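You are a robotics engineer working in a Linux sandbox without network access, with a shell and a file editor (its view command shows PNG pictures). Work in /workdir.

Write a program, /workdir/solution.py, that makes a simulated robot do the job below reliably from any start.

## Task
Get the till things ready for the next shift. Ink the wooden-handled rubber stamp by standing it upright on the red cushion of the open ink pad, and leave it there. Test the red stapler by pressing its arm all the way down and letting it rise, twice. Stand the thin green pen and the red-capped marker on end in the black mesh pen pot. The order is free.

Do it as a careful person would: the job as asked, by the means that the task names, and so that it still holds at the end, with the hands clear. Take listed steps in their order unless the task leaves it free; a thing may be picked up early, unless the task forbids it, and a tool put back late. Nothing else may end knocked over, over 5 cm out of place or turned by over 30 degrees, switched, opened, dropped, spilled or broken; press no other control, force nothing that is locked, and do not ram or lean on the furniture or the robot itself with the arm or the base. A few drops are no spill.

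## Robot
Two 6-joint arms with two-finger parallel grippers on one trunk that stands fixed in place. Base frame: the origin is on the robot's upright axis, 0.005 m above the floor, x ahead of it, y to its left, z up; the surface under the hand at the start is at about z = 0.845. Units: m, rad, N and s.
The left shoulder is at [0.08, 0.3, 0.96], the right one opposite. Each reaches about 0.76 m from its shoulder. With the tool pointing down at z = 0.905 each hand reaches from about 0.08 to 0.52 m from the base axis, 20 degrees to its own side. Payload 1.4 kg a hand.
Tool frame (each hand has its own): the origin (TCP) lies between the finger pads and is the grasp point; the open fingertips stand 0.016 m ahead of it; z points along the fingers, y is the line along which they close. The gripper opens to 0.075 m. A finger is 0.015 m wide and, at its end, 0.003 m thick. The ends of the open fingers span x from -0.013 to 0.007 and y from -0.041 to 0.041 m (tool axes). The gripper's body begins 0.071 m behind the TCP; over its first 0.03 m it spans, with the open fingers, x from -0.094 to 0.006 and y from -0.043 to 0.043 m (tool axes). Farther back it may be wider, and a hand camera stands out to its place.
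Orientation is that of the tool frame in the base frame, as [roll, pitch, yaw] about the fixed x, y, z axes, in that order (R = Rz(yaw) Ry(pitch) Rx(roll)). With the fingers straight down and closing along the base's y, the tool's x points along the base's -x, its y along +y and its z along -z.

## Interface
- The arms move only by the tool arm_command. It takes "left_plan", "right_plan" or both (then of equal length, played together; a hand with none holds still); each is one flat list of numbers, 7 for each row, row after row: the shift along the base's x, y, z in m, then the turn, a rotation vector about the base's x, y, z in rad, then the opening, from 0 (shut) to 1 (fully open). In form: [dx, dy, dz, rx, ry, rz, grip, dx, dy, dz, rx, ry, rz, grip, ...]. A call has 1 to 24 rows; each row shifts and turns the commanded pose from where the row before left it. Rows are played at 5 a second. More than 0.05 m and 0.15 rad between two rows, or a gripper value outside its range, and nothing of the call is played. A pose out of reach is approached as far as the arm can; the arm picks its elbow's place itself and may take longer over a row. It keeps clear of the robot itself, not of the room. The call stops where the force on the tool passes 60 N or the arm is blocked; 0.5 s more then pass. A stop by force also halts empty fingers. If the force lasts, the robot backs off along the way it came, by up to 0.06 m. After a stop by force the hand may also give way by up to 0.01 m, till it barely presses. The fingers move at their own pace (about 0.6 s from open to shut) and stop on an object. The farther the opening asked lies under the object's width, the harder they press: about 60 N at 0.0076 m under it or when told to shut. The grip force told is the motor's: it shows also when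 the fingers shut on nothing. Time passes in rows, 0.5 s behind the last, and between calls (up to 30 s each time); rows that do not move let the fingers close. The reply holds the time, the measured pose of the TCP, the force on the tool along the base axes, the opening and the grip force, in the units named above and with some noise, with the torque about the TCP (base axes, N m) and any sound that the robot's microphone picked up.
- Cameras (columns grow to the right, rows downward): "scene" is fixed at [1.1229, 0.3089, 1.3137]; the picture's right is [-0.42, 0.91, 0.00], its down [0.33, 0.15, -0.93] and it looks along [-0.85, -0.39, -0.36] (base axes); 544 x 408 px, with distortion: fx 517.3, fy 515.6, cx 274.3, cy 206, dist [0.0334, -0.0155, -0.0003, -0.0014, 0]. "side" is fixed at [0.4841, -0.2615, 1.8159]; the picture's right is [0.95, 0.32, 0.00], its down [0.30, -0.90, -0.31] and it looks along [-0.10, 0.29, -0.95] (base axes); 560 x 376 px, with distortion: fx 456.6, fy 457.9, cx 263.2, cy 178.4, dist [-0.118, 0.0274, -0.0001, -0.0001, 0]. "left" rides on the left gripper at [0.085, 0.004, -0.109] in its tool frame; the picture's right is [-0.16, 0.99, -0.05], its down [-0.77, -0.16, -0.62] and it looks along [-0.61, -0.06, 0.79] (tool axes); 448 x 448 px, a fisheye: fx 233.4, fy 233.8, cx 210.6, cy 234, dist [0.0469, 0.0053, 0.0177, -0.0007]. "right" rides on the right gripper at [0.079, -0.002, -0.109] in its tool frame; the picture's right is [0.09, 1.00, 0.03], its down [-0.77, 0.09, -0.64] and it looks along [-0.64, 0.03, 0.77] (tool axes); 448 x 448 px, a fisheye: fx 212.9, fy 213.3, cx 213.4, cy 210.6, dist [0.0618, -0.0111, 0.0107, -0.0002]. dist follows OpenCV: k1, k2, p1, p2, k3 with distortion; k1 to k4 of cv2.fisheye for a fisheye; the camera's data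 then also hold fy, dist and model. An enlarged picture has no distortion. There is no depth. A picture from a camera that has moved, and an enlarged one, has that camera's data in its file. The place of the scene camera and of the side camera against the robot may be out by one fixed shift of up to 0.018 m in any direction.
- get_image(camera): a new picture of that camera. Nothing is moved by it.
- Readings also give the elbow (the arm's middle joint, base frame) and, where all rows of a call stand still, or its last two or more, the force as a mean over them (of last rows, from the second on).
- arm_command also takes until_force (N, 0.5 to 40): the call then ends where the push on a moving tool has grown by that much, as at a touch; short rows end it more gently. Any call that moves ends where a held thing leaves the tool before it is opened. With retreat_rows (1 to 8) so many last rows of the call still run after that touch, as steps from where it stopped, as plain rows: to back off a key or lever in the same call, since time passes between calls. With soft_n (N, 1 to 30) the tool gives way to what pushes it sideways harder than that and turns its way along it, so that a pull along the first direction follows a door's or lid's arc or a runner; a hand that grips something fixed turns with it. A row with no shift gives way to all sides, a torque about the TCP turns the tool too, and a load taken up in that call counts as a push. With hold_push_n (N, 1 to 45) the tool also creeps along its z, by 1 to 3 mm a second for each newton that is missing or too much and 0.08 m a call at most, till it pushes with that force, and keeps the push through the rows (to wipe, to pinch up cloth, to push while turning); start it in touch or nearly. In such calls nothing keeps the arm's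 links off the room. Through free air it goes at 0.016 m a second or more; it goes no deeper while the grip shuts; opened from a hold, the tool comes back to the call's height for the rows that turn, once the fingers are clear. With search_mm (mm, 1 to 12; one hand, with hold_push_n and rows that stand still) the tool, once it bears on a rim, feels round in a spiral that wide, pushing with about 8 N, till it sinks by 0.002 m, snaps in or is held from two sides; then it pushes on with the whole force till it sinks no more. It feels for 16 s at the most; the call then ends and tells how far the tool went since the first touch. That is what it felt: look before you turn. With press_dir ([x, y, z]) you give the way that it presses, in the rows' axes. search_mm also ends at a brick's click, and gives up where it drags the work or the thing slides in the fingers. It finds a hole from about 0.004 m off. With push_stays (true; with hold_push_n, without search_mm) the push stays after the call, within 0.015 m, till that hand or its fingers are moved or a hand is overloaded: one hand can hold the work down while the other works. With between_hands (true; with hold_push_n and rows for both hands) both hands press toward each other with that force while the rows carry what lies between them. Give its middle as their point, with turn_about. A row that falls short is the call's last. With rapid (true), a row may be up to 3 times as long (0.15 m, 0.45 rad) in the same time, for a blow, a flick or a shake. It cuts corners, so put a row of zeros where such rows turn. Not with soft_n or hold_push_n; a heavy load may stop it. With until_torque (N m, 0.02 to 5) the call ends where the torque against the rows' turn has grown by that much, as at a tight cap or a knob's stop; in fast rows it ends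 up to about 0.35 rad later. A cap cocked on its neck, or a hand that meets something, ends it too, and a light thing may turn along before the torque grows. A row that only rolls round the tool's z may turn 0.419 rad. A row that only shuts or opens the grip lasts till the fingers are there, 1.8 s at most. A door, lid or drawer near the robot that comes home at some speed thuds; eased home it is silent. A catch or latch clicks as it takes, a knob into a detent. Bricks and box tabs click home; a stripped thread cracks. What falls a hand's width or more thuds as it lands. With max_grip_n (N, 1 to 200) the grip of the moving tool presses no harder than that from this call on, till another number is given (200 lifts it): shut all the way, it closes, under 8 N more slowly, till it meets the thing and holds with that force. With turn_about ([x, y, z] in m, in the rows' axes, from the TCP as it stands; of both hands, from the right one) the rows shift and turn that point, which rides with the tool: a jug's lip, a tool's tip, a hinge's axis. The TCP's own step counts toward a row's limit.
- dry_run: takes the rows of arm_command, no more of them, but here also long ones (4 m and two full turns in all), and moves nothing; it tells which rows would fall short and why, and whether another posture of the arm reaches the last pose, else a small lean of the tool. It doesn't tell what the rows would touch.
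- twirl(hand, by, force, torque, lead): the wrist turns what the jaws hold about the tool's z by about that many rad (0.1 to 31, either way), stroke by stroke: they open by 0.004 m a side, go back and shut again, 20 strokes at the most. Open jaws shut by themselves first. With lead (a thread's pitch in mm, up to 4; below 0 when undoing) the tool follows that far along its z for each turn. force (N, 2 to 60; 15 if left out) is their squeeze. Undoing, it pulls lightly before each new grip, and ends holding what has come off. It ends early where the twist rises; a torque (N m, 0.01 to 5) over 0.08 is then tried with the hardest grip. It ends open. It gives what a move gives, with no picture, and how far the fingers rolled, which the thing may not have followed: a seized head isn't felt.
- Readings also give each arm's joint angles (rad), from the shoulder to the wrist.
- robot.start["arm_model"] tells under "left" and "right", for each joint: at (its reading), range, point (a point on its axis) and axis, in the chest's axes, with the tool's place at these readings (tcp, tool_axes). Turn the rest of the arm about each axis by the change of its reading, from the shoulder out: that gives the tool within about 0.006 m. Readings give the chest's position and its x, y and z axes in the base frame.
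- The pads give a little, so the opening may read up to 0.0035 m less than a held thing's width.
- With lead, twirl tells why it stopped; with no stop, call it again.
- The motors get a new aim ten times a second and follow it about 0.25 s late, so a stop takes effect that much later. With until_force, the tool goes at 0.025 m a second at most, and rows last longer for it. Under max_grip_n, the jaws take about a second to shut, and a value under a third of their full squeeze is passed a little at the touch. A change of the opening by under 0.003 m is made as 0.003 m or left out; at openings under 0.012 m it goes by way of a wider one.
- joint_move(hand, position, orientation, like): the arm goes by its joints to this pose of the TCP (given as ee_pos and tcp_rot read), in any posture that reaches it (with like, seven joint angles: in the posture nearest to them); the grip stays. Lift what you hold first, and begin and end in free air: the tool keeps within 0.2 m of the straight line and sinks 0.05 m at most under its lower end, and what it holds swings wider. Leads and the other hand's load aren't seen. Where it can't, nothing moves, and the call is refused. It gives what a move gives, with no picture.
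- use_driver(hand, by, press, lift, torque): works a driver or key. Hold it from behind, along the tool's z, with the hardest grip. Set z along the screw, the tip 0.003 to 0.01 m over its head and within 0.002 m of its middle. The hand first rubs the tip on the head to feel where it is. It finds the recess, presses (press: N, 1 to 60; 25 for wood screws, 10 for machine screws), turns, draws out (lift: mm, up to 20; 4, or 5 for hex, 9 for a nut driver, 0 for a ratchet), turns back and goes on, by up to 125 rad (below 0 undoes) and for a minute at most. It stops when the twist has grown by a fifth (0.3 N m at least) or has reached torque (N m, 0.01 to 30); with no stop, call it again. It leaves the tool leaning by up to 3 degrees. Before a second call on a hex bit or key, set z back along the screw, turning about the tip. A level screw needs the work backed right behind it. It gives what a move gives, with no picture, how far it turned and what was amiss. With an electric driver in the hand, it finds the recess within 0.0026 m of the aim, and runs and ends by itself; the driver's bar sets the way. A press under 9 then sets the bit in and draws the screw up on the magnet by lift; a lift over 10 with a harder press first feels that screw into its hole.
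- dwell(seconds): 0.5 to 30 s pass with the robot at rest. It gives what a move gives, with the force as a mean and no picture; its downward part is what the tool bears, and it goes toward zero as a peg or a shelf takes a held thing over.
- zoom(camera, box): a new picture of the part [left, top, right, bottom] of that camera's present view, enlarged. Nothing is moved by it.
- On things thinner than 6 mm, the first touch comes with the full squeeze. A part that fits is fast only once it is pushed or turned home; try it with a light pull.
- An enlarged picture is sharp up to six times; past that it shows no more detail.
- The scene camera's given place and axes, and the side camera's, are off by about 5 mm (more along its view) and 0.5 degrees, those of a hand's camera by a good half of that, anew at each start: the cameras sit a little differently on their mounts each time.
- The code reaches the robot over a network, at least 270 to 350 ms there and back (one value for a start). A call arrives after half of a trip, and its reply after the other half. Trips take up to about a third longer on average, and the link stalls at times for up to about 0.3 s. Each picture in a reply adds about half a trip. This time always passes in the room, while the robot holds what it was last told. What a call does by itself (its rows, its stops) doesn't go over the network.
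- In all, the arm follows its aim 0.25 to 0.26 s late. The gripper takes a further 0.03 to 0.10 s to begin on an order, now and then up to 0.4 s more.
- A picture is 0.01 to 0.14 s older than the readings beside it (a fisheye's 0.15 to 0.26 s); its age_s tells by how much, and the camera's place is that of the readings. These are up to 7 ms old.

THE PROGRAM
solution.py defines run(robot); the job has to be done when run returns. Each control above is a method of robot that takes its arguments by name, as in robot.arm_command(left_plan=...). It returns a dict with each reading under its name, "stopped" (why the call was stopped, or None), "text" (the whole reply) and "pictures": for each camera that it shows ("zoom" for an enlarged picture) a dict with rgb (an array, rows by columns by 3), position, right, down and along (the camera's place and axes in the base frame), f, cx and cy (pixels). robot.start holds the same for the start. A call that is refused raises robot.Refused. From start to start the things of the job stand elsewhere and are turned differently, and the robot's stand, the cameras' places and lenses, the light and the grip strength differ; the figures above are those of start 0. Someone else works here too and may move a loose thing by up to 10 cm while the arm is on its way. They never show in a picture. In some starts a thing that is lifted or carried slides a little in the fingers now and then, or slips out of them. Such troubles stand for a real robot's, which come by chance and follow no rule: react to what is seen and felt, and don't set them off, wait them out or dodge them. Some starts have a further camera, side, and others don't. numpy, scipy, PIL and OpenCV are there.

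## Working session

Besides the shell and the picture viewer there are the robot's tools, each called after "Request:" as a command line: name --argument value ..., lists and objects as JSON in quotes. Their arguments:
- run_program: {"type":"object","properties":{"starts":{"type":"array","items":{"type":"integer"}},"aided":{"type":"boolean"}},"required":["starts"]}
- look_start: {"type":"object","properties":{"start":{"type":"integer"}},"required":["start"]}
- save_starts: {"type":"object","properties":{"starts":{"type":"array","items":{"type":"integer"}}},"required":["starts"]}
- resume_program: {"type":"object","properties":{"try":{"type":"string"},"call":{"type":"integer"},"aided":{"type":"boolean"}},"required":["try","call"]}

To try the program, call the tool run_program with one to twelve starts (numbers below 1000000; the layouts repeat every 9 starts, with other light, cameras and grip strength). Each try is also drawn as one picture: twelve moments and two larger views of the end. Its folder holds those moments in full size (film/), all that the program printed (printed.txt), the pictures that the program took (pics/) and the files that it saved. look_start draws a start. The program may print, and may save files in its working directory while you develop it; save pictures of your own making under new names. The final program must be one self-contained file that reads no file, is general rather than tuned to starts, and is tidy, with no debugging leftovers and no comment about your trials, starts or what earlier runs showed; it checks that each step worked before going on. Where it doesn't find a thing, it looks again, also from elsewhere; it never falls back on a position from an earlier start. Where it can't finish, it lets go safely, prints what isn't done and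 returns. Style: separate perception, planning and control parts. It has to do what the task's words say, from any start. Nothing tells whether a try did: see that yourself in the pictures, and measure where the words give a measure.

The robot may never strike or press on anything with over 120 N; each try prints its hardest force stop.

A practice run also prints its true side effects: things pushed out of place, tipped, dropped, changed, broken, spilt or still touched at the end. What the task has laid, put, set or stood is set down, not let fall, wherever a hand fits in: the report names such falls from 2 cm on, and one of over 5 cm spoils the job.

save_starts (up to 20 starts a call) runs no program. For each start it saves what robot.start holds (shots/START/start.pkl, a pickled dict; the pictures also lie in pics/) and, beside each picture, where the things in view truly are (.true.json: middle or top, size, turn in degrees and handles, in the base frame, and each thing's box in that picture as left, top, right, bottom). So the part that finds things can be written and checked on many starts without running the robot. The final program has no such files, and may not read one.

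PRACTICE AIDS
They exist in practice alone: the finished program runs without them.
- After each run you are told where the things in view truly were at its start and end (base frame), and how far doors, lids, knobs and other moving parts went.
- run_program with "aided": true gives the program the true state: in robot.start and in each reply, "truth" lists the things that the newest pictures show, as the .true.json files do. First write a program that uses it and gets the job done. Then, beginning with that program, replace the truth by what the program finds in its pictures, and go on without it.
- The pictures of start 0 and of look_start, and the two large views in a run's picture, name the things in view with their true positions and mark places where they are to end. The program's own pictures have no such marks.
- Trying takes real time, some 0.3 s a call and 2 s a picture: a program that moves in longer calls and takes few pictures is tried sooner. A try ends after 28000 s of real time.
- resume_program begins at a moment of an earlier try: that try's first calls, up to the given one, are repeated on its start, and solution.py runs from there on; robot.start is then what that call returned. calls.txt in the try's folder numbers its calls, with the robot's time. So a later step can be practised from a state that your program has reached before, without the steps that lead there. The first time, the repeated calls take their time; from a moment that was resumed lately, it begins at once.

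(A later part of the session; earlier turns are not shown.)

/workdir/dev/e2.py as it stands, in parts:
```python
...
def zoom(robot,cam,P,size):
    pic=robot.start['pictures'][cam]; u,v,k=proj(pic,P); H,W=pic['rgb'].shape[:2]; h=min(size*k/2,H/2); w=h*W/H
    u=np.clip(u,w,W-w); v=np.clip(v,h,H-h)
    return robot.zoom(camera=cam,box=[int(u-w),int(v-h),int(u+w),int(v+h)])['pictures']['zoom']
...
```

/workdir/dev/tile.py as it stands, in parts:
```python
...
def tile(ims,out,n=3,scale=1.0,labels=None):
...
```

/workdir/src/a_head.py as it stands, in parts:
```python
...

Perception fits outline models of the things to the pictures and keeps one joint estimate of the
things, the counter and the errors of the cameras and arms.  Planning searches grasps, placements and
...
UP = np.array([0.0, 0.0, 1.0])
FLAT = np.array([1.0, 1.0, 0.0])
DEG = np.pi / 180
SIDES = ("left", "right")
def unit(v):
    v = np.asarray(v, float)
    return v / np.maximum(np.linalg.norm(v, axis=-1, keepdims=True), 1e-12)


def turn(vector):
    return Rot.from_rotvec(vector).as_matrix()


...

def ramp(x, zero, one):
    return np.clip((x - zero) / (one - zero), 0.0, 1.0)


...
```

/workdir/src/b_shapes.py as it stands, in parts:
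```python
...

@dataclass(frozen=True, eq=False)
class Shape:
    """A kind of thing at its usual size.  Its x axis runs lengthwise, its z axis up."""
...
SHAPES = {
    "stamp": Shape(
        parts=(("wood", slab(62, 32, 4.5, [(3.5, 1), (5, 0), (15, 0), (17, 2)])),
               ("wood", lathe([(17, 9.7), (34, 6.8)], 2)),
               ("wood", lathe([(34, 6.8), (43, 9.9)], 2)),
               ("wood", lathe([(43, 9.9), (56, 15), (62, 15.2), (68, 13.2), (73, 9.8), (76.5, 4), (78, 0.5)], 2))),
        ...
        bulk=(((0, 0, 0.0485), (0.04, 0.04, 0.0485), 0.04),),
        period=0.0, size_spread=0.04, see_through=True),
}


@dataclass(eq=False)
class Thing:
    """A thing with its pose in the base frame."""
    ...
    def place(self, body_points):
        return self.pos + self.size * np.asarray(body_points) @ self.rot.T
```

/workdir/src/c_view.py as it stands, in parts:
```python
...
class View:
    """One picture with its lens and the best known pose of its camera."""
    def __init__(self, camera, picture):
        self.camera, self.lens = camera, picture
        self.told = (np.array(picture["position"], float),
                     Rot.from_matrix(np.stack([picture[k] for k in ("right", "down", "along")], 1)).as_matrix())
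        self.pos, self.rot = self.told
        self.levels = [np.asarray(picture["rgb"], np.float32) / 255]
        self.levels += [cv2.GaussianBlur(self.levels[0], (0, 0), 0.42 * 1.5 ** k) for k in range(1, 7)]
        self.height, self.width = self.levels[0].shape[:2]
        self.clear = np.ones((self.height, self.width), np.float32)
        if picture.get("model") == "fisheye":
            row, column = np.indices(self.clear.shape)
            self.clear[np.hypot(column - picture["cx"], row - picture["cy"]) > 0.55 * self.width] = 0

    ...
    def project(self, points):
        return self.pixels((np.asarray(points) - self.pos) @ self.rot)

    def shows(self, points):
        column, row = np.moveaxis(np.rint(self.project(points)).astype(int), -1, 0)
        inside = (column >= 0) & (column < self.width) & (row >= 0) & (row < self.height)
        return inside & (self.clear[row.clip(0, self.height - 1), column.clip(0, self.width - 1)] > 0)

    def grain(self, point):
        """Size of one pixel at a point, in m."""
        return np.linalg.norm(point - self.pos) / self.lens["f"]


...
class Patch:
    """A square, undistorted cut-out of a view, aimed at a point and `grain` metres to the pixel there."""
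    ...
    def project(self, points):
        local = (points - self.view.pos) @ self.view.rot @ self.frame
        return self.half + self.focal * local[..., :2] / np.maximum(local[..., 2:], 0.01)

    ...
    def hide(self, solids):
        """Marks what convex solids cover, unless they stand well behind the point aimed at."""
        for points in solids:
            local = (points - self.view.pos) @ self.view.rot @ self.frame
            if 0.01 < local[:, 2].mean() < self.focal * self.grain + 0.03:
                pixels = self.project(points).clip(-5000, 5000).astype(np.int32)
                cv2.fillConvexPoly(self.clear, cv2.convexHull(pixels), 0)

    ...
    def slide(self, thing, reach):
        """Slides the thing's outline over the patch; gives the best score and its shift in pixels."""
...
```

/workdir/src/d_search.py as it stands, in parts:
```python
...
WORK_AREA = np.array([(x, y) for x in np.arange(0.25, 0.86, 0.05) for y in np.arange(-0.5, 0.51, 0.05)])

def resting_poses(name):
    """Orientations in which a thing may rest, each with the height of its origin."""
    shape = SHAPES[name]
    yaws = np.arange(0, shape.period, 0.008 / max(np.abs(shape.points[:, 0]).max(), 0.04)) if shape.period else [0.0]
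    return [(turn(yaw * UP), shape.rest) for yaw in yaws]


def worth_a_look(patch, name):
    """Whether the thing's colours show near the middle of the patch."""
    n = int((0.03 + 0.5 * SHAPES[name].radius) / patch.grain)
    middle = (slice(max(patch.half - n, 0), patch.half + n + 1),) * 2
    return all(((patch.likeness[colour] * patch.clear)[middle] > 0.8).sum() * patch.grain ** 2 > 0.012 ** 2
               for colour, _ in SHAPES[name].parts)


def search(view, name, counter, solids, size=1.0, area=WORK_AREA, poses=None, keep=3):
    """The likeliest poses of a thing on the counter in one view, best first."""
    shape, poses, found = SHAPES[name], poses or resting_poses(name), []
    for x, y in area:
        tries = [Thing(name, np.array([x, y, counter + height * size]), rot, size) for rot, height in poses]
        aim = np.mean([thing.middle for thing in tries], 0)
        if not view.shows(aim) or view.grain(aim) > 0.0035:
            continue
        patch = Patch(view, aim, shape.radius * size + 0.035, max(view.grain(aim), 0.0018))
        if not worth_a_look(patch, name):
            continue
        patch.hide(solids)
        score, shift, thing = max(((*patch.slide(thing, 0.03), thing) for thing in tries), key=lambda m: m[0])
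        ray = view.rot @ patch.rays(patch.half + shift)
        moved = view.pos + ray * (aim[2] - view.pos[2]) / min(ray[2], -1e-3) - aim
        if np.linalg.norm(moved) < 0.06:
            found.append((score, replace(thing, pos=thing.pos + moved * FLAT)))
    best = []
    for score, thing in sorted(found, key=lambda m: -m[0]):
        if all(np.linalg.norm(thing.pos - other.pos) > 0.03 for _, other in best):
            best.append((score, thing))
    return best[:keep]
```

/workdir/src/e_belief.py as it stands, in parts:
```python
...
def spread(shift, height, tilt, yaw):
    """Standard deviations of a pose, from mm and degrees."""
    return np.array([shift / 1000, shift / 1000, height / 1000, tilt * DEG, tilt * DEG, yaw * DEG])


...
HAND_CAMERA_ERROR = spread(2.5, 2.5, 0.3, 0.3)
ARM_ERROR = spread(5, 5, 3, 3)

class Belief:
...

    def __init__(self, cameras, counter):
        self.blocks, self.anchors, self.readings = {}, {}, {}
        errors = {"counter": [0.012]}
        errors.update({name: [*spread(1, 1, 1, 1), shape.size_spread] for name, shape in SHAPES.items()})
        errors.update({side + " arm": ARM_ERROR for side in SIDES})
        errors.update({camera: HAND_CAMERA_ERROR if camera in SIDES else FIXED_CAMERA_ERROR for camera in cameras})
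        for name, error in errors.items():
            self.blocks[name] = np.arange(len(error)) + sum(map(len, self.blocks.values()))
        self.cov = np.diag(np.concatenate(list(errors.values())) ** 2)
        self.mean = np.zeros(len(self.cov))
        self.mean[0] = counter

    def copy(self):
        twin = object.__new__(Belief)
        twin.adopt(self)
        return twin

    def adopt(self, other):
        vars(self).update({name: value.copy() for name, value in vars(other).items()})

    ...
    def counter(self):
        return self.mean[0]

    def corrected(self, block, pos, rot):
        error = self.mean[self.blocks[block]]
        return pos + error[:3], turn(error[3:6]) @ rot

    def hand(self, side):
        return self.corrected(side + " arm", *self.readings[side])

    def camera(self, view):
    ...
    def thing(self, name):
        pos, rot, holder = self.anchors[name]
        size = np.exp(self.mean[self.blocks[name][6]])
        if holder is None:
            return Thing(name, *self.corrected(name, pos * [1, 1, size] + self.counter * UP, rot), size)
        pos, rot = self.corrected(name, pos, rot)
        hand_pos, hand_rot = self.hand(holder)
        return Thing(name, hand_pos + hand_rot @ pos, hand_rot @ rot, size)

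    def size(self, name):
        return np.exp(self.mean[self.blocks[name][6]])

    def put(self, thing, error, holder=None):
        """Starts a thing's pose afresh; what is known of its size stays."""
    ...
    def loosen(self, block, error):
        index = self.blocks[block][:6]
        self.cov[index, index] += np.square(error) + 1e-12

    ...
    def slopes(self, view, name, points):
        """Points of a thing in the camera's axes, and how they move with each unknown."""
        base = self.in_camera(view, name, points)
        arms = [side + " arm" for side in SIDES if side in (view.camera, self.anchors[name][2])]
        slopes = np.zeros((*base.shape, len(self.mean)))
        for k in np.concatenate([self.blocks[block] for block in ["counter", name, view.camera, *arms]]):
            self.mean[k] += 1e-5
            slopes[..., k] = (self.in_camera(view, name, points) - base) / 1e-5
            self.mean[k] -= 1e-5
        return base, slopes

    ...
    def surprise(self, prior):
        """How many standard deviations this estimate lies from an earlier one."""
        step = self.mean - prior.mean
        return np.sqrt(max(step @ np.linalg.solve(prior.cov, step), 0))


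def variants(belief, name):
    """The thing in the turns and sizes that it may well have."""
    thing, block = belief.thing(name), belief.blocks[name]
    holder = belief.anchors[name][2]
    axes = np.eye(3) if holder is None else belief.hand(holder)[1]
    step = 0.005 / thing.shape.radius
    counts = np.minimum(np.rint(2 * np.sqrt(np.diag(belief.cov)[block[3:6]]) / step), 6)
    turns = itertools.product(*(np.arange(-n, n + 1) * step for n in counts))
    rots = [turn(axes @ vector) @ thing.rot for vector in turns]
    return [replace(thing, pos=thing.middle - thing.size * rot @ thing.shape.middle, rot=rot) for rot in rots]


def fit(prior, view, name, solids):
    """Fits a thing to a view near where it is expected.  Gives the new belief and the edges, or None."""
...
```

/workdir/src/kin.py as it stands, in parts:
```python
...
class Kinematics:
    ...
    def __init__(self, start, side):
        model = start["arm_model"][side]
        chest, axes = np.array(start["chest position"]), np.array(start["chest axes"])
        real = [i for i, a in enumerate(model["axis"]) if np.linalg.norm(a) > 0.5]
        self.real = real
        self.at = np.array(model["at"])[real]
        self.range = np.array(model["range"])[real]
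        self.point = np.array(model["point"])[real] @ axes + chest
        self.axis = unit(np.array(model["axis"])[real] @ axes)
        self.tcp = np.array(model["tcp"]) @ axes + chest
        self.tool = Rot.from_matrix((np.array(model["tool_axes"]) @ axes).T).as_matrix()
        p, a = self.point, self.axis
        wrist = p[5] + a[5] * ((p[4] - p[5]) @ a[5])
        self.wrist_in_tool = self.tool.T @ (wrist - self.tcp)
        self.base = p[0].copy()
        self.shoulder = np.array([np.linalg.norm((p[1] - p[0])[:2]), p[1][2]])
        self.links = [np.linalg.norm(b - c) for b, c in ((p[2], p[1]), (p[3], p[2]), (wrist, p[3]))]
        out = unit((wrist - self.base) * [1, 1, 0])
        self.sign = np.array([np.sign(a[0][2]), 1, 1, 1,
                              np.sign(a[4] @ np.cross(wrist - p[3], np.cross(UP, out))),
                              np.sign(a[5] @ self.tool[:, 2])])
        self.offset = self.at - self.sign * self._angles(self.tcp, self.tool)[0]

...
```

```bash
cd /workdir; python3 - <<'E'
s=open('src/b_shapes.py').read()
s=s.replace('''@dataclass(frozen=True, eq=False)''','''def finger_parts(sections):
    """Both open fingers; `sections` holds (z, x of the straight edge, x of the slanted edge, thickness) in mm."""
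    rings = np.array([[(a, 37.5, z), (a, 37.5 + t, z), (b, 37.5, z), (b, 37.5 + t / 2, z)] for z, a, b, t in sections])
    colours = ["dark"] * (len(rings) - 2) + ["unused"]
    return tuple((colour, rings[k:k + 2].reshape(-1, 3) * [1, sign, 1] / 1000)
                 for sign in (1, -1) for k, colour in enumerate(colours))


@dataclass(frozen=True, eq=False)''')
s=s.replace('''see_through=True),
}''','''see_through=True),
    "fingers": Shape(
        parts=finger_parts([(16, 4.4, -0.6, 4), (6.8, 6.9, -11.7, 4), (-11.2, 6.9, -24.5, 7), (-31.2, 6.9, -37, 15),
                            (-60, 6.9, -90, 27)]),
        bulk=(), period=0.0, size_spread=0.001),
}''')
open('src/b_shapes.py','w').write(s)

s=open('src/e_belief.py').read()
s=s.replace('''ARM_ERROR = spread(5, 5, 3, 3)''','''ARM_ERROR = spread(6, 6, 2.5, 2.5)      # lasting: a shift, and turns about the three axes of the wrist
ARM_SAG = spread(3, 3, 0.9, 0.9)        # changes with posture and load''')
s=s.replace('''    def __init__(self, cameras, counter):
        self.blocks,''','''    def __init__(self, cameras, counter, wrist_axes):
        self.wrist_axes = wrist_axes
        self.blocks,''')
s=s.replace('''        errors.update({side + " arm": ARM_ERROR for side in SIDES})
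''','''        errors.update({side + " arm": ARM_ERROR for side in SIDES})
        errors.update({side + " sag": ARM_SAG for side in SIDES})
''')
s=s.replace('''    def hand(self, side):
        return self.corrected(side + " arm", *self.readings[side])
''','''    def arm_error(self, side, pos, rot):
        lasting, sag = self.mean[self.blocks[side + " arm"]], self.mean[self.blocks[side + " sag"]]
        return lasting[:3] + sag[:3], turn(self.wrist_axes[side](pos, rot) @ lasting[3:] + sag[3:])

    def hand(self, side):
        """Where a tool truly is."""
        pos, rot = self.readings[side]
        shift, twist = self.arm_error(side, pos, rot)
        return pos + shift, twist @ rot

    def as_read(self, side, pos, rot):
        """What an arm reads when its tool is truly at these poses."""
        shift, twist = self.arm_error(side, pos, rot)
        return pos - shift, np.swapaxes(twist, -1, -2) @ rot
''')
s=s.replace('''        pos, rot = self.corrected(name, pos, rot)
        hand_pos''','''        pos, rot = self.corrected(name, turn(self.mean[self.blocks[name][3:6]]) @ pos, rot)
        hand_pos''')
s=s.replace('''        size = np.exp(self.mean[self.blocks[name][6]])
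        if holder''','''        size = self.size(name)
        if holder''')
s=s.replace('''        arms = [side + " arm" for side in SIDES if side in (view.camera, self.anchors[name][2])]''','''        arms = [side + kind for side in SIDES for kind in (" arm", " sag") if side in (view.camera, self.holder(name))]''')
s=s.replace('''    def size(self, name):''','''    def holder(self, name):
        return self.anchors[name][2]

    def things(self, *but):
        return [self.thing(name) for name in self.anchors if name not in (*but, "fingers")]

    def size(self, name):''')
s=s.replace("holder = belief.anchors[name][2]","holder = belief.holder(name)")
open('src/e_belief.py','w').write(s)
E
cat > src/f_eyes.py <<'E'

# ======================================================================================================
# Perception: taking pictures and keeping the estimate up to date
# ======================================================================================================

JOB_THINGS = ("pad", "marker", "stapler", "stamp", "pen", "pot")
NUDGE = spread(1.5, 0.1, 0.1, 1)                                # of a resting thing between two looks
SLIDE = np.array([0.002, 0.0003, 0.002, 0.5 * DEG, 3 * DEG, 0.5 * DEG])     # of a held thing, in tool axes
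POT_FLOOR, POT_RIM, POT_BORE = 0.004, 0.097, 0.037


class Eyes:
    def __init__(self, robot, belief, arms):
        self.robot, self.belief, self.arms = robot, belief, arms
        self.fixed = {camera: View(camera, picture) for camera, picture in robot.start["pictures"].items()
                      if camera not in SIDES}

    def picture(self, camera):
        view = View(camera, self.robot.get_image(camera=camera)["pictures"][camera])
        view.pos, view.rot = self.belief.camera(view)
        return view

    def close_ups(self, *names):
        """An enlarged picture of these things from each fixed camera that has them in view."""
        things = [self.belief.thing(name) for name in names]
        points = np.concatenate([thing.place(thing.shape.points) for thing in things])
        views = []
        for camera, whole in self.fixed.items():
            whole.pos, whole.rot = self.belief.camera(whole)
            if whole.shows(points).mean() < 0.25:
                continue
            pixels, full = whole.project(points), np.array([whole.width, whole.height])
            span = np.ptp(pixels, axis=0) + 0.08 / whole.grain(points.mean(0))
            half = full * np.clip((span / full).max(), 1 / 5, 1) / 2
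            middle = np.clip((pixels.min(0) + pixels.max(0)) / 2, half, full - half)
            box = [int(v) for v in (*(middle - half), *(middle + half))]
            views.append(View(camera, self.robot.zoom(camera=camera, box=box)["pictures"]["zoom"]))
            views[-1].pos, views[-1].rot = whole.pos, whole.rot
        return views

    def solids(self, belief, view, name):
        """Convex pieces of the robot and of other things that may hide a thing."""
        if name == "fingers":
            return []
        pieces = [thing.place(points) for thing in belief.things(name, "pad", "pot") for _, points in thing.shape.parts]
        for side, arm in self.arms.items():
            pos, rot = belief.hand(side)
            hand = arm.body.pieces(arm.gap)
            balls = [np.column_stack([pos + b[:, :3] @ rot.T, b[:, 3]]) for b in hand]
            balls = balls[:3] if view.camera == side else balls + arm.body.links(arm.joints)
            pieces += [(b[:, None, :3] + b[:, None, 3:] * np.vstack([np.eye(3), -np.eye(3)])).reshape(-1, 3)
                       for b in balls]
        return pieces

    def weigh(self, belief, view, name):
        """Takes a view into `belief` if it bears the thing out.  Gives a vote: above 0 for, below 0 against."""
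        thing = belief.thing(name)
        view.pos, view.rot = belief.camera(view)
        grazing = name == "pad" and unit(view.pos - thing.middle)[2] < 0.2
        result = None
        if view.grain(thing.middle) < 0.003 and not grazing:
            result = fit(belief, view, name, self.solids(belief, view, name))
        if result is None or result[1].seen < 0.3:
            return 0.0
        fitted, edges = result
        vote = edges.seen * (edges.support - 0.5 - 0.1 * max(fitted.surprise(belief) - 4.5, 0))
        TRACE("fit", view, name, belief, fitted, edges, vote)
        if vote > 0:
            belief.adopt(fitted)
        return max(vote, -0.4)

    def confirm(self, name, views):
        """Whether the views show the thing about where it was; its pose is refined if so."""
        belief = self.belief.copy()
        belief.loosen(name, SLIDE if belief.holder(name) else NUDGE)
        votes = [self.weigh(belief, view, name) for view in views]
        if sum(votes) + max(votes, default=0) > 0.05:
            self.belief.adopt(belief)
            return True
        return False

    def glance(self, side, *but):
        """A picture from a hand; what shows in it tells where that hand truly is."""
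        view = self.picture(side)
        if self.arms[side].gap > 0.074:
            self.belief.put(Thing("fingers", *self.belief.hand(side)), spread(0.3, 0.3, 0.1, 0.1), side)
            self.weigh(self.belief, view, "fingers")
        resting = [thing for thing in self.belief.things(*but) if not self.belief.holder(thing.name)]
        view.misses = [thing.name for thing in sorted(resting, key=lambda t: np.linalg.norm(t.middle - view.pos))
                       if self.weigh(self.belief, view, thing.name) < -0.15]
        return view

    def overview(self):
        """Whole pictures from all cameras, the steepest first."""
        fixed = sorted(self.fixed, key=lambda camera: self.fixed[camera].rot[2, 2])
        return [self.picture(camera) for camera in fixed] + [self.glance(side) for side in SIDES]

    def find(self, name, views):
        """Searches the counter for a thing and checks each find against all views."""
        self.belief.anchors.pop(name, None)
        best, best_vote = None, 0.25
        for poses in resting_poses(name):
            for view in views:
                view.pos, view.rot = self.belief.camera(view)
                solids = self.solids(self.belief, view, name)
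                for guess in search(view, name, self.belief.counter, solids, self.belief.size(name), poses):
                    for thing in look_alikes(guess):
                        belief = self.belief.copy()
                        belief.put(thing, spread(25, 0.3, 0.3, 8))
                        vote = sum(self.weigh(belief, v, name) for v in sorted(views, key=lambda v: v is not view))
                        TRACE("guess", name, thing, vote)
                        if vote > best_vote:
                            best, best_vote = belief, vote
                if best_vote > 0.6:
                    break
            if best_vote > 0.6:
                break
        if best is not None:
            self.belief.adopt(best)
        return best is not None

    def find_in_pot(self, name, views):
        """Looks for a pen that stands in the pot, leaning on its rim."""
        pot, size = self.belief.thing("pot"), self.belief.size(name)
        tries = standing_poses(name, size, pot)
        scores = []
        for view in views:
            view.pos, view.rot = self.belief.camera(view)
            aim = pot.place([0, 0, 0.065])
            if view.shows(aim):
                patch = Patch(view, aim, 0.1, max(view.grain(aim), 0.0018))
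                patch.hide(self.solids(self.belief, view, name))
                scores.append([patch.slide(thing, 0.003)[0] for thing in tries])
        if not scores:
            return False
        scores = np.array(scores)
        best = scores.sum(0).argmax()
        TRACE("in pot", name, tries[best], scores[:, best], views)
        if scores[:, best].max() < 0.5:
            return False
        self.belief.put(tries[best], spread(3, 2, 3, 3))
        return True

E
python3 - <<'E'
s=open('/workdir/src/d_search.py').read()
a=s.index('def resting_poses'); b=s.index('def worth_a_look')
s=s[:a]+'''def resting_poses(name):
    """For each face that a thing may rest on, its orientations, each with the height of its origin."""
    shape = SHAPES[name]
    yaws = np.arange(0, shape.period, 0.01 / shape.radius) if shape.period else [0.0]
    yield [(turn(yaw * UP), shape.rest) for yaw in yaws]
    if name == "stamp":
        yield [(turn(yaw * UP) @ turn([np.pi / 2, 0, 0]), 0.016) for yaw in np.arange(0, 2 * np.pi, 0.2)]


def standing_poses(name, size, pot):
    """Poses of a pen with either end on the pot's floor and its side on the rim."""
    shape = SHAPES[name]
    half, room = shape.points[:, 0].max() * size, POT_BORE * pot.size - shape.rest * size
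    steps = np.linspace(-room, room, 7)
    feet = [np.array([x, y, POT_FLOOR]) for x in steps for y in steps if np.hypot(x, y) < 1.06 * room]
    poses = []
    for foot, angle, sign in itertools.product(feet, np.arange(0, 360, 15) * DEG, (1, -1)):
        axis = unit([room * np.cos(angle), room * np.sin(angle), POT_RIM * pot.size] - foot)
        poses.append(Thing(name, pot.pos + foot + half * axis, frame_along(sign * axis), size))
    return poses


def look_alikes(thing):
    """The thing, and the same turned end for end about its largest coloured piece if that differs."""
    if thing.shape.period <= np.pi:
        return [thing]
    pivot, flip = thing.place(thing.shape.parts[1][1].mean(0)), turn(np.pi * UP)
    pivot = thing.middle if thing.name == "stapler" else pivot
    return [thing, replace(thing, pos=pivot + flip @ (thing.pos - pivot), rot=flip @ thing.rot)]


'''+s[b:]
s=s.replace("def search(view, name, counter, solids, size=1.0, area=WORK_AREA, poses=None, keep=3):","def search(view, name, counter, solids, size, poses):")
s=s.replace("shape, poses, found = SHAPES[name], poses or resting_poses(name), []","shape, found = SHAPES[name], []").replace("in area:","in WORK_AREA:")
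s=s.replace("    return best[:keep]","    return [thing for score, thing in best[:3] if score > max(0.45, best[0][0] - 0.2)]")
s=s.replace("thing.place(thing.shape.parts[1][1].mean(0))","thing.place([-0.02, 0, 0])")
open('/workdir/src/d_search.py','w').write(s)
s=open('/workdir/src/a_head.py').read()
s=s.replace('''def ramp(''','''def frame_along(axis):
    """An orientation whose x is `axis` and whose y is level."""
    side = unit(np.cross(UP, axis) + [0, 1e-9, 0])
    return np.stack([axis, side, np.cross(axis, side)], -1)


def ramp(''')
open('/workdir/src/a_head.py','w').write(s)
E
cat > src/g_plan.py <<'E'

# ======================================================================================================
# Planning: the arm and the room
# ======================================================================================================

FULL_GAP, FINGERTIP = 0.075, 0.016
FINGER = np.array([(1, 2, 12, 4), (-6, 2, 4, 5), (0, 3, -6, 6), (-16, 3, -8, 6), (-1, 6, -24, 8), (-30, 5, -28, 8),
                   (-5, 11, -52, 13), (-55, 8, -50, 12), (-80, 8, -56, 12)]) / 1000
PALM = np.array([(x, y, -84, 18) for x in (-10, -44, -78) for y in (-34, 0, 34)]) / 1000
WRIST = np.array([(-44, 0, -120, 34), (-44, 0, -166, 42)]) / 1000


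def tool_rot(heading, pitch):
    """The tool pointing down, then swung outward by `pitch` and turned to `heading`."""
    return turn(heading * UP) @ turn([0, -pitch, 0]) @ np.diag([-1.0, 1.0, -1.0])


class Body:
    """Model of one arm: a base yaw, three parallel pitches, a wrist yaw and a roll, and its hand."""

    def __init__(self, start, side):
        model = start["arm_model"][side]
        chest, axes = np.array(start["chest position"]), np.array(start["chest axes"])
        self.real = [i for i, axis in enumerate(model["axis"]) if np.linalg.norm(axis) > 0.5]
        self.at, self.range = np.array(model["at"])[self.real], np.array(model["range"])[self.real]
        self.point = p = np.array(model["point"])[self.real] @ axes + chest
        self.axis = a = unit(np.array(model["axis"])[self.real] @ axes)
        self.tcp = np.array(model["tcp"]) @ axes + chest
        self.tool = Rot.from_matrix((np.array(model["tool_axes"]) @ axes).T).as_matrix()
        wrist = p[5] + a[5] * ((p[4] - p[5]) @ a[5])
        self.wrist_in_tool = self.tool.T @ (wrist - self.tcp)
        self.base = p[0] * FLAT
        self.shoulder = np.linalg.norm((p[1] - p[0])[:2]), p[1][2]
        self.lengths = [np.linalg.norm(b - c) for b, c in ((p[2], p[1]), (p[3], p[2]), (wrist, p[3]))]
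        sway_axis = np.cross(wrist - p[3], np.cross(UP, wrist - self.base))
        self.sign = np.sign([a[0][2], 1, 1, 1, a[4] @ sway_axis, a[5] @ self.tool[:, 2]])
        self.offset = self.at - self.sign * self.angles(self.tcp, self.tool)[0]
        lens = start["pictures"][side]
        self.camera = self.tool.T @ (lens["position"] - 0.011 * np.array(lens["along"]) - self.tcp)

    def angles(self, pos, rot):
        """Geometric joint angles for tool poses, and how far the arm is from its full stretch."""
        wrist = pos + rot @ self.wrist_in_tool - self.base
        yaw = np.arctan2(wrist[..., 1], wrist[..., 0])
        c, s = np.cos(yaw)[..., None], np.sin(yaw)[..., None]
        out, left = c * rot[..., 0, :] + s * rot[..., 1, :], c * rot[..., 1, :] - s * rot[..., 0, :]
        pitch = np.arctan2(out[..., 2], -rot[..., 2, 2])
        sway, roll = np.arcsin(np.clip(left[..., 2], -1, 1)), np.arctan2(left[..., 0], left[..., 1])
        upper, fore, neck = self.lengths
        r = np.hypot(wrist[..., 0], wrist[..., 1]) - neck * np.sin(pitch) - self.shoulder[0]
        z = wrist[..., 2] + neck * np.cos(pitch) - self.shoulder[1]
        span = np.hypot(r, z)
        bend = np.arccos(np.clip((span ** 2 - upper ** 2 - fore ** 2) / (2 * upper * fore), -1, 1))
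        lean = np.arctan2(r, z) - np.arctan2(fore * np.sin(bend), upper + fore * np.cos(bend))
        return np.stack([yaw, lean, bend, -pitch - lean - bend, sway, roll], -1), upper + fore - span

    def inverse(self, pos, rot):
        """Joint readings for tool poses, and their margin (about rad) to the nearest limit."""
        angles, slack = self.angles(pos, rot)
        joints = self.offset + self.sign * angles
        margin = np.minimum(joints - self.range[:, 0], self.range[:, 1] - joints)
        return joints, np.minimum(margin.min(-1), 12 * slack)

    def chain(self, joints):
        """The rigid motion (turn, shift) of each link from the model's posture."""
        rot, shift, motions = np.eye(3), np.zeros(3), []
        for point, axis, angle in zip(self.point, self.axis, np.moveaxis(joints - self.at, -1, 0)):
            step = turn(np.multiply.outer(angle, axis))
            shift = shift + (rot @ (point - step @ point)[..., None])[..., 0]
            rot = rot @ step
            motions.append((rot, shift))
        return motions

    def forward(self, joints):
        rot, shift = self.chain(joints)[-1]
        return rot @ self.tcp + shift, rot @ self.tool

    def wrist_axes(self, pos, rot):
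        pitch = unit(np.cross(UP, pos + rot @ self.wrist_in_tool - self.base))
        return np.stack([pitch, unit(np.cross(pitch, rot[..., 2])), rot[..., 2]], -1)

    def pieces(self, gap):
        """The hand as groups of balls (x, y, z, radius) in the tool frame: fingers, palm, wrist, camera."""
        finger = FINGER + [0, gap / 2, 0, 0]
        stalk = np.linspace([-0.01, 0, -0.12, 0.008], [*self.camera, 0.008], 6)
        return [finger, finger * [1, -1, 1, 1], PALM, WRIST, np.vstack([stalk, [*self.camera, 0.017]])]

    def links(self, joints):
        """Upper arm, forearm and wrist as pairs of balls in the base frame."""
        places = [rot @ point + shift for (rot, shift), point in zip(self.chain(joints), self.point)]
        return [np.array([[*places[k], 0.05], [*places[k + 1], 0.05]]) for k in (1, 2, 3)]


def thing_balls(thing):
    """A thing that is carried, as balls in the base frame."""
    if thing.name == "stamp":
        balls = [(x, y, 0.009, 0.01) for x in (-0.022, 0, 0.022) for y in (-0.007, 0.007)] + [(0, 0, 0.035, 0.01)]
    else:
        half, radius = thing.shape.points[:, 0].max(), thing.shape.rest
        balls = [(x, 0, 0, radius) for x in np.linspace(radius - half, half - radius, 12)]
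    balls = np.array(balls)
    return np.column_stack([thing.place(balls[:, :3]), balls[:, 3] * thing.size])


def outside(corners, points):
    """How far points lie outside the convex hull of `corners`, seen from above."""
    hull = cv2.convexHull(np.float32(corners)[:, :2].copy())[:, 0]
    normals = unit((np.roll(hull, -1, axis=0) - hull)[:, ::-1] * [1, -1])
    return (points[..., :2] @ normals.T - (hull * normals).sum(1)).max(-1)


class Room:
    """What an arm has to keep clear of."""

    def __init__(self, counter, things, seen_area, other_hand):
        self.counter, self.things, self.seen_area, self.other_hand = counter, things, seen_area, other_hand

    def to_things(self, points):
        """Distance from points to the nearest thing; the pot counts as a tube."""
        nearest = np.full(points.shape[:-1], 1.0)
        for thing in self.things:
            local = (points - thing.pos) @ thing.rot / thing.size
            for middle, half, corner in thing.shape.bulk:
                beyond = np.abs(local - middle) - half + [corner, corner, 0]
                level = (np.linalg.norm(np.maximum(beyond[..., :2], 0), axis=-1)
                         + np.minimum(beyond[..., :2].max(-1), 0) - corner)
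                level = np.abs(level + 0.0015) - 0.0015 if thing.name == "pot" else level
                distance = (np.hypot(np.maximum(level, 0), np.maximum(beyond[..., 2], 0))
                            + np.minimum(np.maximum(level, beyond[..., 2]), 0))
                nearest = np.minimum(nearest, distance * thing.size)
        for *middle, radius in self.other_hand:
            nearest = np.minimum(nearest, np.linalg.norm(points - middle, axis=-1) - radius)
        return nearest

    def clearances(self, pos, rot, balls):
        """For balls fixed to the tool: room to the things, room to the counter, and depth in unknown ground."""
        points = pos[:, None] + balls[:, :3] @ np.swapaxes(rot, -1, -2)
        height = points[..., 2] - balls[:, 3] - self.counter
        unknown = np.minimum(outside(self.seen_area, points) + balls[:, 3] - 0.04, 0.11 - height)
        return self.to_things(points) - balls[:, 3], height, np.maximum(unknown, 0)


def shortfall(have, wanted):
    return np.maximum(1 - have / wanted, 0) ** 2


# ======================================================================================================
# Planning: grasps, placements and paths
# ======================================================================================================

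HOVER = 0.04                    # height of the tool over a grasp, before and after it
KNOB_HEIGHT = 0.06
STAPLER_PRESS = np.array([-0.048, 0, 0.056])
STAPLER_TRAVEL = 0.0165


@dataclass
class Grasp:
    """A tool pose in a thing's frame."""
    pos: np.ndarray
    rot: np.ndarray
    gap: float = FULL_GAP
    cost: float = 0.0

    def on(self, where):
        """The tool's pose for one pose of the thing, or for many."""
        return where.pos + where.rot @ self.pos, where.rot @ self.rot


@dataclass
class Places:
    """Poses to set a thing down in, each with the way up from it and a cost."""
    pos: np.ndarray
    rot: np.ndarray
    lift: np.ndarray
    cost: np.ndarray

    def __getitem__(self, index):
        return Places(self.pos[index], self.rot[index], self.lift[index], self.cost[index])

    @staticmethod
    def of(rows):
        return Places(*map(np.array, zip(*rows)))


@dataclass
class Plan:
    cost: float
    side: str
    grasp: Grasp
    stopover: Places = None     # where to lay the thing down for a better grasp; None: straight to its goal


def is_lying(thing):
    return thing.name != "stamp" or thing.rot[2, 2] < 0.6


def lying_grasps(thing, to_stand):
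    """Grasps across a lying thing: near an end to stand it up, else near its middle."""
    if thing.name == "stamp":
        holds = [(KNOB_HEIGHT * UP * thing.size, -UP)]
        depth, gap = 0.003, 0.06
    else:
        half, radius = thing.shape.points[:, 0].max() * thing.size, thing.shape.rest * thing.size
        offsets = [half - 0.027] if to_stand else [0.005, 0.035]
        holds = [(-offset * down, down) for offset in offsets for down in (np.eye(3)[0], -np.eye(3)[0])]
        depth, gap = FINGERTIP - radius - 0.001, 2 * radius + 0.024
    grasps = []
    for (point, down), way, tilt, bank in itertools.product(holds, (1, -1), range(-35, 31, 5), (0, -8, 8)):
        ahead = way * unit(thing.rot @ down * FLAT)
        rot = turn(bank * DEG * ahead) @ np.stack([ahead, np.cross(-UP, ahead), -UP], 1) @ turn([0, tilt * DEG, 0])
        rot = thing.rot.T @ rot
        tip = point - thing.rot.T @ UP * (FINGERTIP - 0.004 - depth)
        grasps.append(Grasp(tip - rot @ FINGER[0, :3] * 1.0 + rot[:, 1] * FINGER[0, 1], rot, gap,
                            0.05 * abs(bank) + 0.25 * (tilt / 30) ** 2))
    return grasps


def standing_grasps(stamp):
    """Grasps across the knob of the standing stamp."""
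    grasps = []
    for heading, pitch, roll in itertools.product(range(0, 360, 10), range(10, 76, 5), (0, -20, 20)):
        rot = tool_rot(heading * DEG, pitch * DEG) @ turn(roll * DEG * UP)
        grasps.append(Grasp(KNOB_HEIGHT * stamp.size * UP - rot @ [-0.004, 0, 0], rot, FULL_GAP, 0.04 * abs(roll)))
    return grasps


def cushion_places(pad):
    return Places.of((pad.place([0, 0, 0.014]), turn((pad.yaw + half + off * DEG) * UP), 0.022 * UP, 0.06 * abs(off))
                     for half in (0, np.pi) for off in (0, -6, 6, -12, 12))


def pot_places(pen, pot, down, room):
    """Poses of a pen in the pot with its end `down` (1 or -1 along its x) on the floor."""
    half, radius = pen.shape.points[:, 0].max() * pen.size, pen.shape.rest * pen.size
    steps = np.arange(-0.027, 0.028, 0.003)
    feet = pot.pos + [(x, y, POT_FLOOR) for x in steps for y in steps if np.hypot(x, y) < 0.029]
    rows = []
    for lean, bearing in [(0, 0)] + list(itertools.product((7, 14, 20), range(0, 360, 45))):
        axis = turn(bearing * DEG * UP) @ turn([0, lean * DEG, 0]) @ UP
        free = room.to_things(feet[:, None] + np.linspace(0.005, 0.13, 14)[:, None] * axis).min(1) - radius
        foot, cost = feet[free.argmax()], 0.02 * lean + 2.5 * shortfall(free.max(), 0.022)
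        rows += [(foot + (half + short) * axis, turn(spin * DEG * axis) @ frame_along(-down * axis),
                  axis * (POT_RIM * pot.size + 0.018 - short) / axis[2], cost + 120 * short)
                 for spin in range(0, 360, 12) for short in (0, 0.01)]
    return Places.of(rows)


class Planner:
    def __init__(self, belief, arms):
        self.belief, self.arms = belief, arms
        self.footprints = np.zeros((0, 3))      # where things were seen to rest: that much is surely counter
        self.random = np.random.default_rng(0)

    def note_footprints(self):
        self.footprints = np.vstack([self.footprints] + [t.place(t.shape.points) for t in self.belief.things()])

    def room(self, side, *but):
        other = self.arms[SIDES[side == "left"]]
        pos, rot = self.belief.hand(other.side)
        balls = [(*(pos + rot @ point), radius) for *point, radius in
                 [(-0.02, 0, -0.04, 0.07), (-0.044, 0, -0.14, 0.08), (*other.body.camera, 0.03)]]
        seen = np.vstack([self.footprints, *(0.7 * arm.body.base for arm in self.arms.values()), [0.3, 0, 0]])
        return Room(self.belief.counter, self.belief.things(*but), seen, balls)

    def joints(self, side, pos, rot):
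        return self.arms[side].body.inverse(*self.belief.as_read(side, pos, rot))

    def pose_costs(self, side, pos, rot, lift, gap, room):
        """Cost of working at each of many tool poses and of coming straight down to it; inf if impossible."""
        costs = np.full(len(pos), np.inf)
        able = np.flatnonzero(self.arms[side].body.inverse(pos, rot)[1] > -0.25)
        if not len(able):
            return costs
        lift = np.broadcast_to(lift, pos.shape)
        margin = np.min([self.joints(side, pos[able] + k * lift[able], rot[able])[1] for k in (0, 1)], 0)
        able, margin = able[margin > 0.03], margin[margin > 0.03]
        balls = np.vstack(self.arms[side].body.pieces(gap))
        tips = balls[:, 2] > -0.015
        to_things, height, unknown = room.clearances(pos[able], rot[able], balls)
        free = np.minimum(to_things + 0.008 * tips, np.where(tips, 1, height + 0.004)).min(1)
        costs[able] = np.where(free > 0.009, 2 * shortfall(margin, 0.2) + 4 * shortfall(free, 0.03)
                               + 12 * unknown.max(1), np.inf)
        return costs

    def grasp_costs(self, side, thing, grasps, room):
        pos, rot = map(np.array, zip(*(grasp.on(thing) for grasp in grasps)))
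        return self.pose_costs(side, pos, rot, HOVER * UP, grasps[0].gap, room) + [grasp.cost for grasp in grasps]

    def place_costs(self, side, grasp, places, room):
        return self.pose_costs(side, *grasp.on(places), places.lift, grasp.gap, room) + places.cost

    def goals(self, thing, room):
        """A function that gives the poses in which the thing may end when held by a certain grasp."""
        if thing.name == "stamp":
            places = cushion_places(self.belief.thing("pad"))
            return lambda grasp: places
        ends = {down: pot_places(thing, self.belief.thing("pot"), down, room) for down in (1, -1)}
        return lambda grasp: ends[-1 if (grasp.pos + 0.01 * grasp.rot[:, 2])[0] > 0 else 1]

    def stopovers(self, thing, room):
        """Free places on the counter for a thing, resting as it does now."""
        low, high = self.footprints.min(0), self.footprints.max(0)
        lying = is_lying(thing)
        rot = turn([np.pi / 2, 0, 0]) if thing.name == "stamp" and lying else np.eye(3)
        rot = rot if (rot.T @ UP) @ (thing.rot.T @ UP) > 0 else rot @ turn(np.pi * UP)
        height = room.counter + (0.016 if thing.name == "stamp" and lying else thing.shape.rest * thing.size)
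        grid = np.array([(x, y, height) for x in np.arange(low[0], high[0], 0.02) for y in np.arange(low[1], high[1], 0.02)])
        grid = grid[outside(self.footprints, grid) < 0]
        rots = turn(np.arange(0, 360, 15)[:, None] * DEG * UP) @ rot
        pos, rots = np.repeat(grid, len(rots), 0), np.tile(rots, (len(grid), 1, 1))
        balls = thing_balls(replace(thing, pos=np.zeros(3), rot=np.eye(3)))
        points = pos[:, None] + balls[:, :3] @ np.swapaxes(rots, 1, 2)
        free = (room.to_things(points) - balls[:, 3]).min(1)
        cost = 2 * np.linalg.norm(pos - thing.pos, axis=1) + shortfall(free, 0.04)
        good = (free > 0.018) & (outside(self.footprints, points).max(1) < 0.025)
        return Places(pos, rots, np.tile(0.025 * UP, (len(pos), 1)), cost)[good]

    def fetch(self, name):
        """The best way to pick a thing up: for its goal at once, or for a stopover from which that is easier."""
        thing, plans = self.belief.thing(name), []
        rooms = {side: self.room(side, name) for side in SIDES}
        grasps = lying_grasps(thing, True) if is_lying(thing) else standing_grasps(thing)
        goals = {side: self.goals(thing, rooms[side]) for side in SIDES}

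        def to_goal(side, grasp):
            return self.place_costs(side, grasp, goals[side](grasp), rooms[side]).min()

        for side in SIDES:
            plans += [Plan(cost + to_goal(side, grasp), side, grasp) for grasp, cost
                      in zip(grasps, self.grasp_costs(side, thing, grasps, rooms[side])) if cost < np.inf]
        detour = 1.5
        if min((plan.cost for plan in plans), default=np.inf) > detour:
            spots = self.stopovers(thing, rooms["right"])
            onward = np.full(len(spots.cost), np.inf)
            for side, grasp in itertools.product(SIDES, grasps):
                rest = grasp.cost + to_goal(side, grasp) if grasp.cost < 0.35 else np.inf
                if rest < np.inf:
                    again = self.pose_costs(side, *grasp.on(spots), HOVER * UP, grasp.gap, rooms[side])
                    onward = np.minimum(onward, rest + again)
            best = np.argsort(onward + spots.cost)[:400]
            spots = replace(spots[best], cost=(onward + spots.cost)[best])
            grasps = lying_grasps(thing, False) if is_lying(thing) else grasps
            for side in SIDES:
                for grasp, cost in zip(grasps, self.grasp_costs(side, thing, grasps, rooms[side])):
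                    if cost < np.inf and len(best):
                        costs = self.place_costs(side, grasp, spots, rooms[side])
                        plans.append(Plan(detour + cost + costs.min(), side, grasp, spots[costs.argmin()]))
        return min((plan for plan in plans if plan.cost < np.inf), key=lambda plan: plan.cost, default=None)

    def placement(self, side, name, grasp):
        """The best final pose for a thing as it now sits in the hand."""
        room = self.room(side, name)
        places = self.goals(self.belief.thing(name), room)(grasp)
        swing = Rot.from_matrix(grasp.on(places)[1] @ self.belief.hand(side)[1].T).magnitude()
        costs = self.place_costs(side, grasp, places, room) + 0.3 * np.minimum(swing, 0.5)
        return places[costs.argmin()] if costs.min() < np.inf else None

    def press(self):
        """The best way to put the shut fingertips on the front of the stapler's arm."""
        stapler, plans = self.belief.thing("stapler"), []
        for side in SIDES:
            body, grasps = self.arms[side].body, []
            out = stapler.place(STAPLER_PRESS) - body.base
            for pitch, roll in itertools.product(range(0, 41, 4), range(-90, 91, 15)):
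                rot = tool_rot(np.arctan2(out[1], out[0]), pitch * DEG) @ turn(roll * DEG * UP)
                rot = stapler.rot.T @ rot
                cost = ((pitch - 10) / 20) ** 2 + 0.3 * (roll / 90) ** 2
                grasps.append(Grasp(STAPLER_PRESS * stapler.size - rot @ [0.002, 0, FINGERTIP], rot, 0.0, cost))
            pos, rot = map(np.array, zip(*(grasp.on(stapler) for grasp in grasps)))
            costs = self.pose_costs(side, pos - 0.02 * UP, rot, (HOVER + 0.02) * UP, 0.0, self.room(side, "stapler"))
            deep = self.joints(side, pos - 0.06 * UP, rot)[1]
            plans += [Plan(cost + grasp.cost + 2 * shortfall(margin, 0.1), side, grasp)
                      for grasp, cost, margin in zip(grasps, costs, deep) if cost < np.inf]
        return min(plans, key=lambda plan: plan.cost, default=None)

    def lookout(self, side, variant=0):
        """A tool pose that is out of the way and from which the hand's camera overlooks the counter."""
        inward, reach, height, pitch = [(22, 0.31, 0.21, 25), (42, 0.38, 0.2, 25), (0, 0.36, 0.22, 28)][variant]
        body = self.arms[side].body
        heading = -np.sign(body.base[1]) * inward * DEG
        pos = body.base + [reach * np.cos(heading), reach * np.sin(heading), self.belief.counter + height]
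        return pos, tool_rot(heading, pitch * DEG)

    def raised(self, side, joints, height):
        """A posture with the tool that much higher, swung outward only as far as the arm needs."""
        body = self.arms[side].body
        pos, rot = body.forward(joints)
        rots = turn(np.outer(-np.arange(0, 60, 3) * DEG, body.wrist_axes(pos, rot)[:, 0])) @ rot
        options, margin = body.inverse(pos + height * UP, rots)
        return options[np.argmax(margin > 0.04)] if (margin > 0.04).any() else joints

    def path(self, side, pos, rot, gap):
        """Postures that lead clear of everything from the present one to a tool pose, or None."""
        arm = self.arms[side]
        body, held = arm.body, [thing for thing in self.belief.things() if self.belief.holder(thing.name) == side]
        room = self.room(side, *(thing.name for thing in held))
        balls = body.pieces(gap)
        hand_pos, hand_rot = self.belief.hand(side)
        for load in map(thing_balls, held):
            balls.append(np.column_stack([(load[:, :3] - hand_pos) @ hand_rot, load[:, 3]]))
        balls = np.vstack(balls)
        first = body.inverse(*self.belief.readings[side])[0]
        last, margin = self.joints(side, pos, rot)
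        if margin < -0.06:
            return None
        limits = body.range[:, 0] + 0.02, body.range[:, 1] - 0.02
        last = np.clip(last, *limits)

        def rate(vias):
            corners = np.array([first, *vias, last])
            legs = np.linalg.norm(np.diff(corners, axis=0) * [1, 1, 0.8, 0.6, 0.5, 0.3], axis=1)
            postures = np.vstack([np.linspace(a, b, 2 + int(leg / 0.03)) for a, b, leg in zip(corners, corners[1:], legs)])
            to_things, height, unknown = room.clearances(*body.forward(postures), balls)
            free = np.minimum(to_things, height + 0.012).min(1)
            tight = 8 * shortfall(free, 0.035) + 30 * unknown.max(1)
            lack = max(min(0.012, free[0], free[-1]) - 0.002 - free.min(), 0)
            return legs.sum() * (1 + tight.mean()) + 1000 * lack, lack, corners

        options = [rate([self.raised(side, first, a), self.raised(side, last, b)])
                   for a, b in itertools.product((0.02, 0.06, 0.11, 0.17), (0, 0.03, 0.08, 0.14))] + [rate([])]
        best = min(options, key=lambda option: option[0])
        if len(best[2]) > 2 or best[1] > 0:
            for width in np.geomspace(0.3, 0.04, 150):
                vias = best[2][1:-1] if len(best[2]) > 2 else np.linspace(first, last, 4)[1:-1]
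                tried = rate(np.clip(vias + width * self.random.normal(size=vias.shape) * (self.random.random(vias.shape) < 0.4), *limits))
                best = min(best, tried, key=lambda option: option[0])
        TRACE("path", side, best[0], best[1], len(best[2]))
        return best[2] if best[1] < 0.004 else None

E
```

```text
(no output)
```

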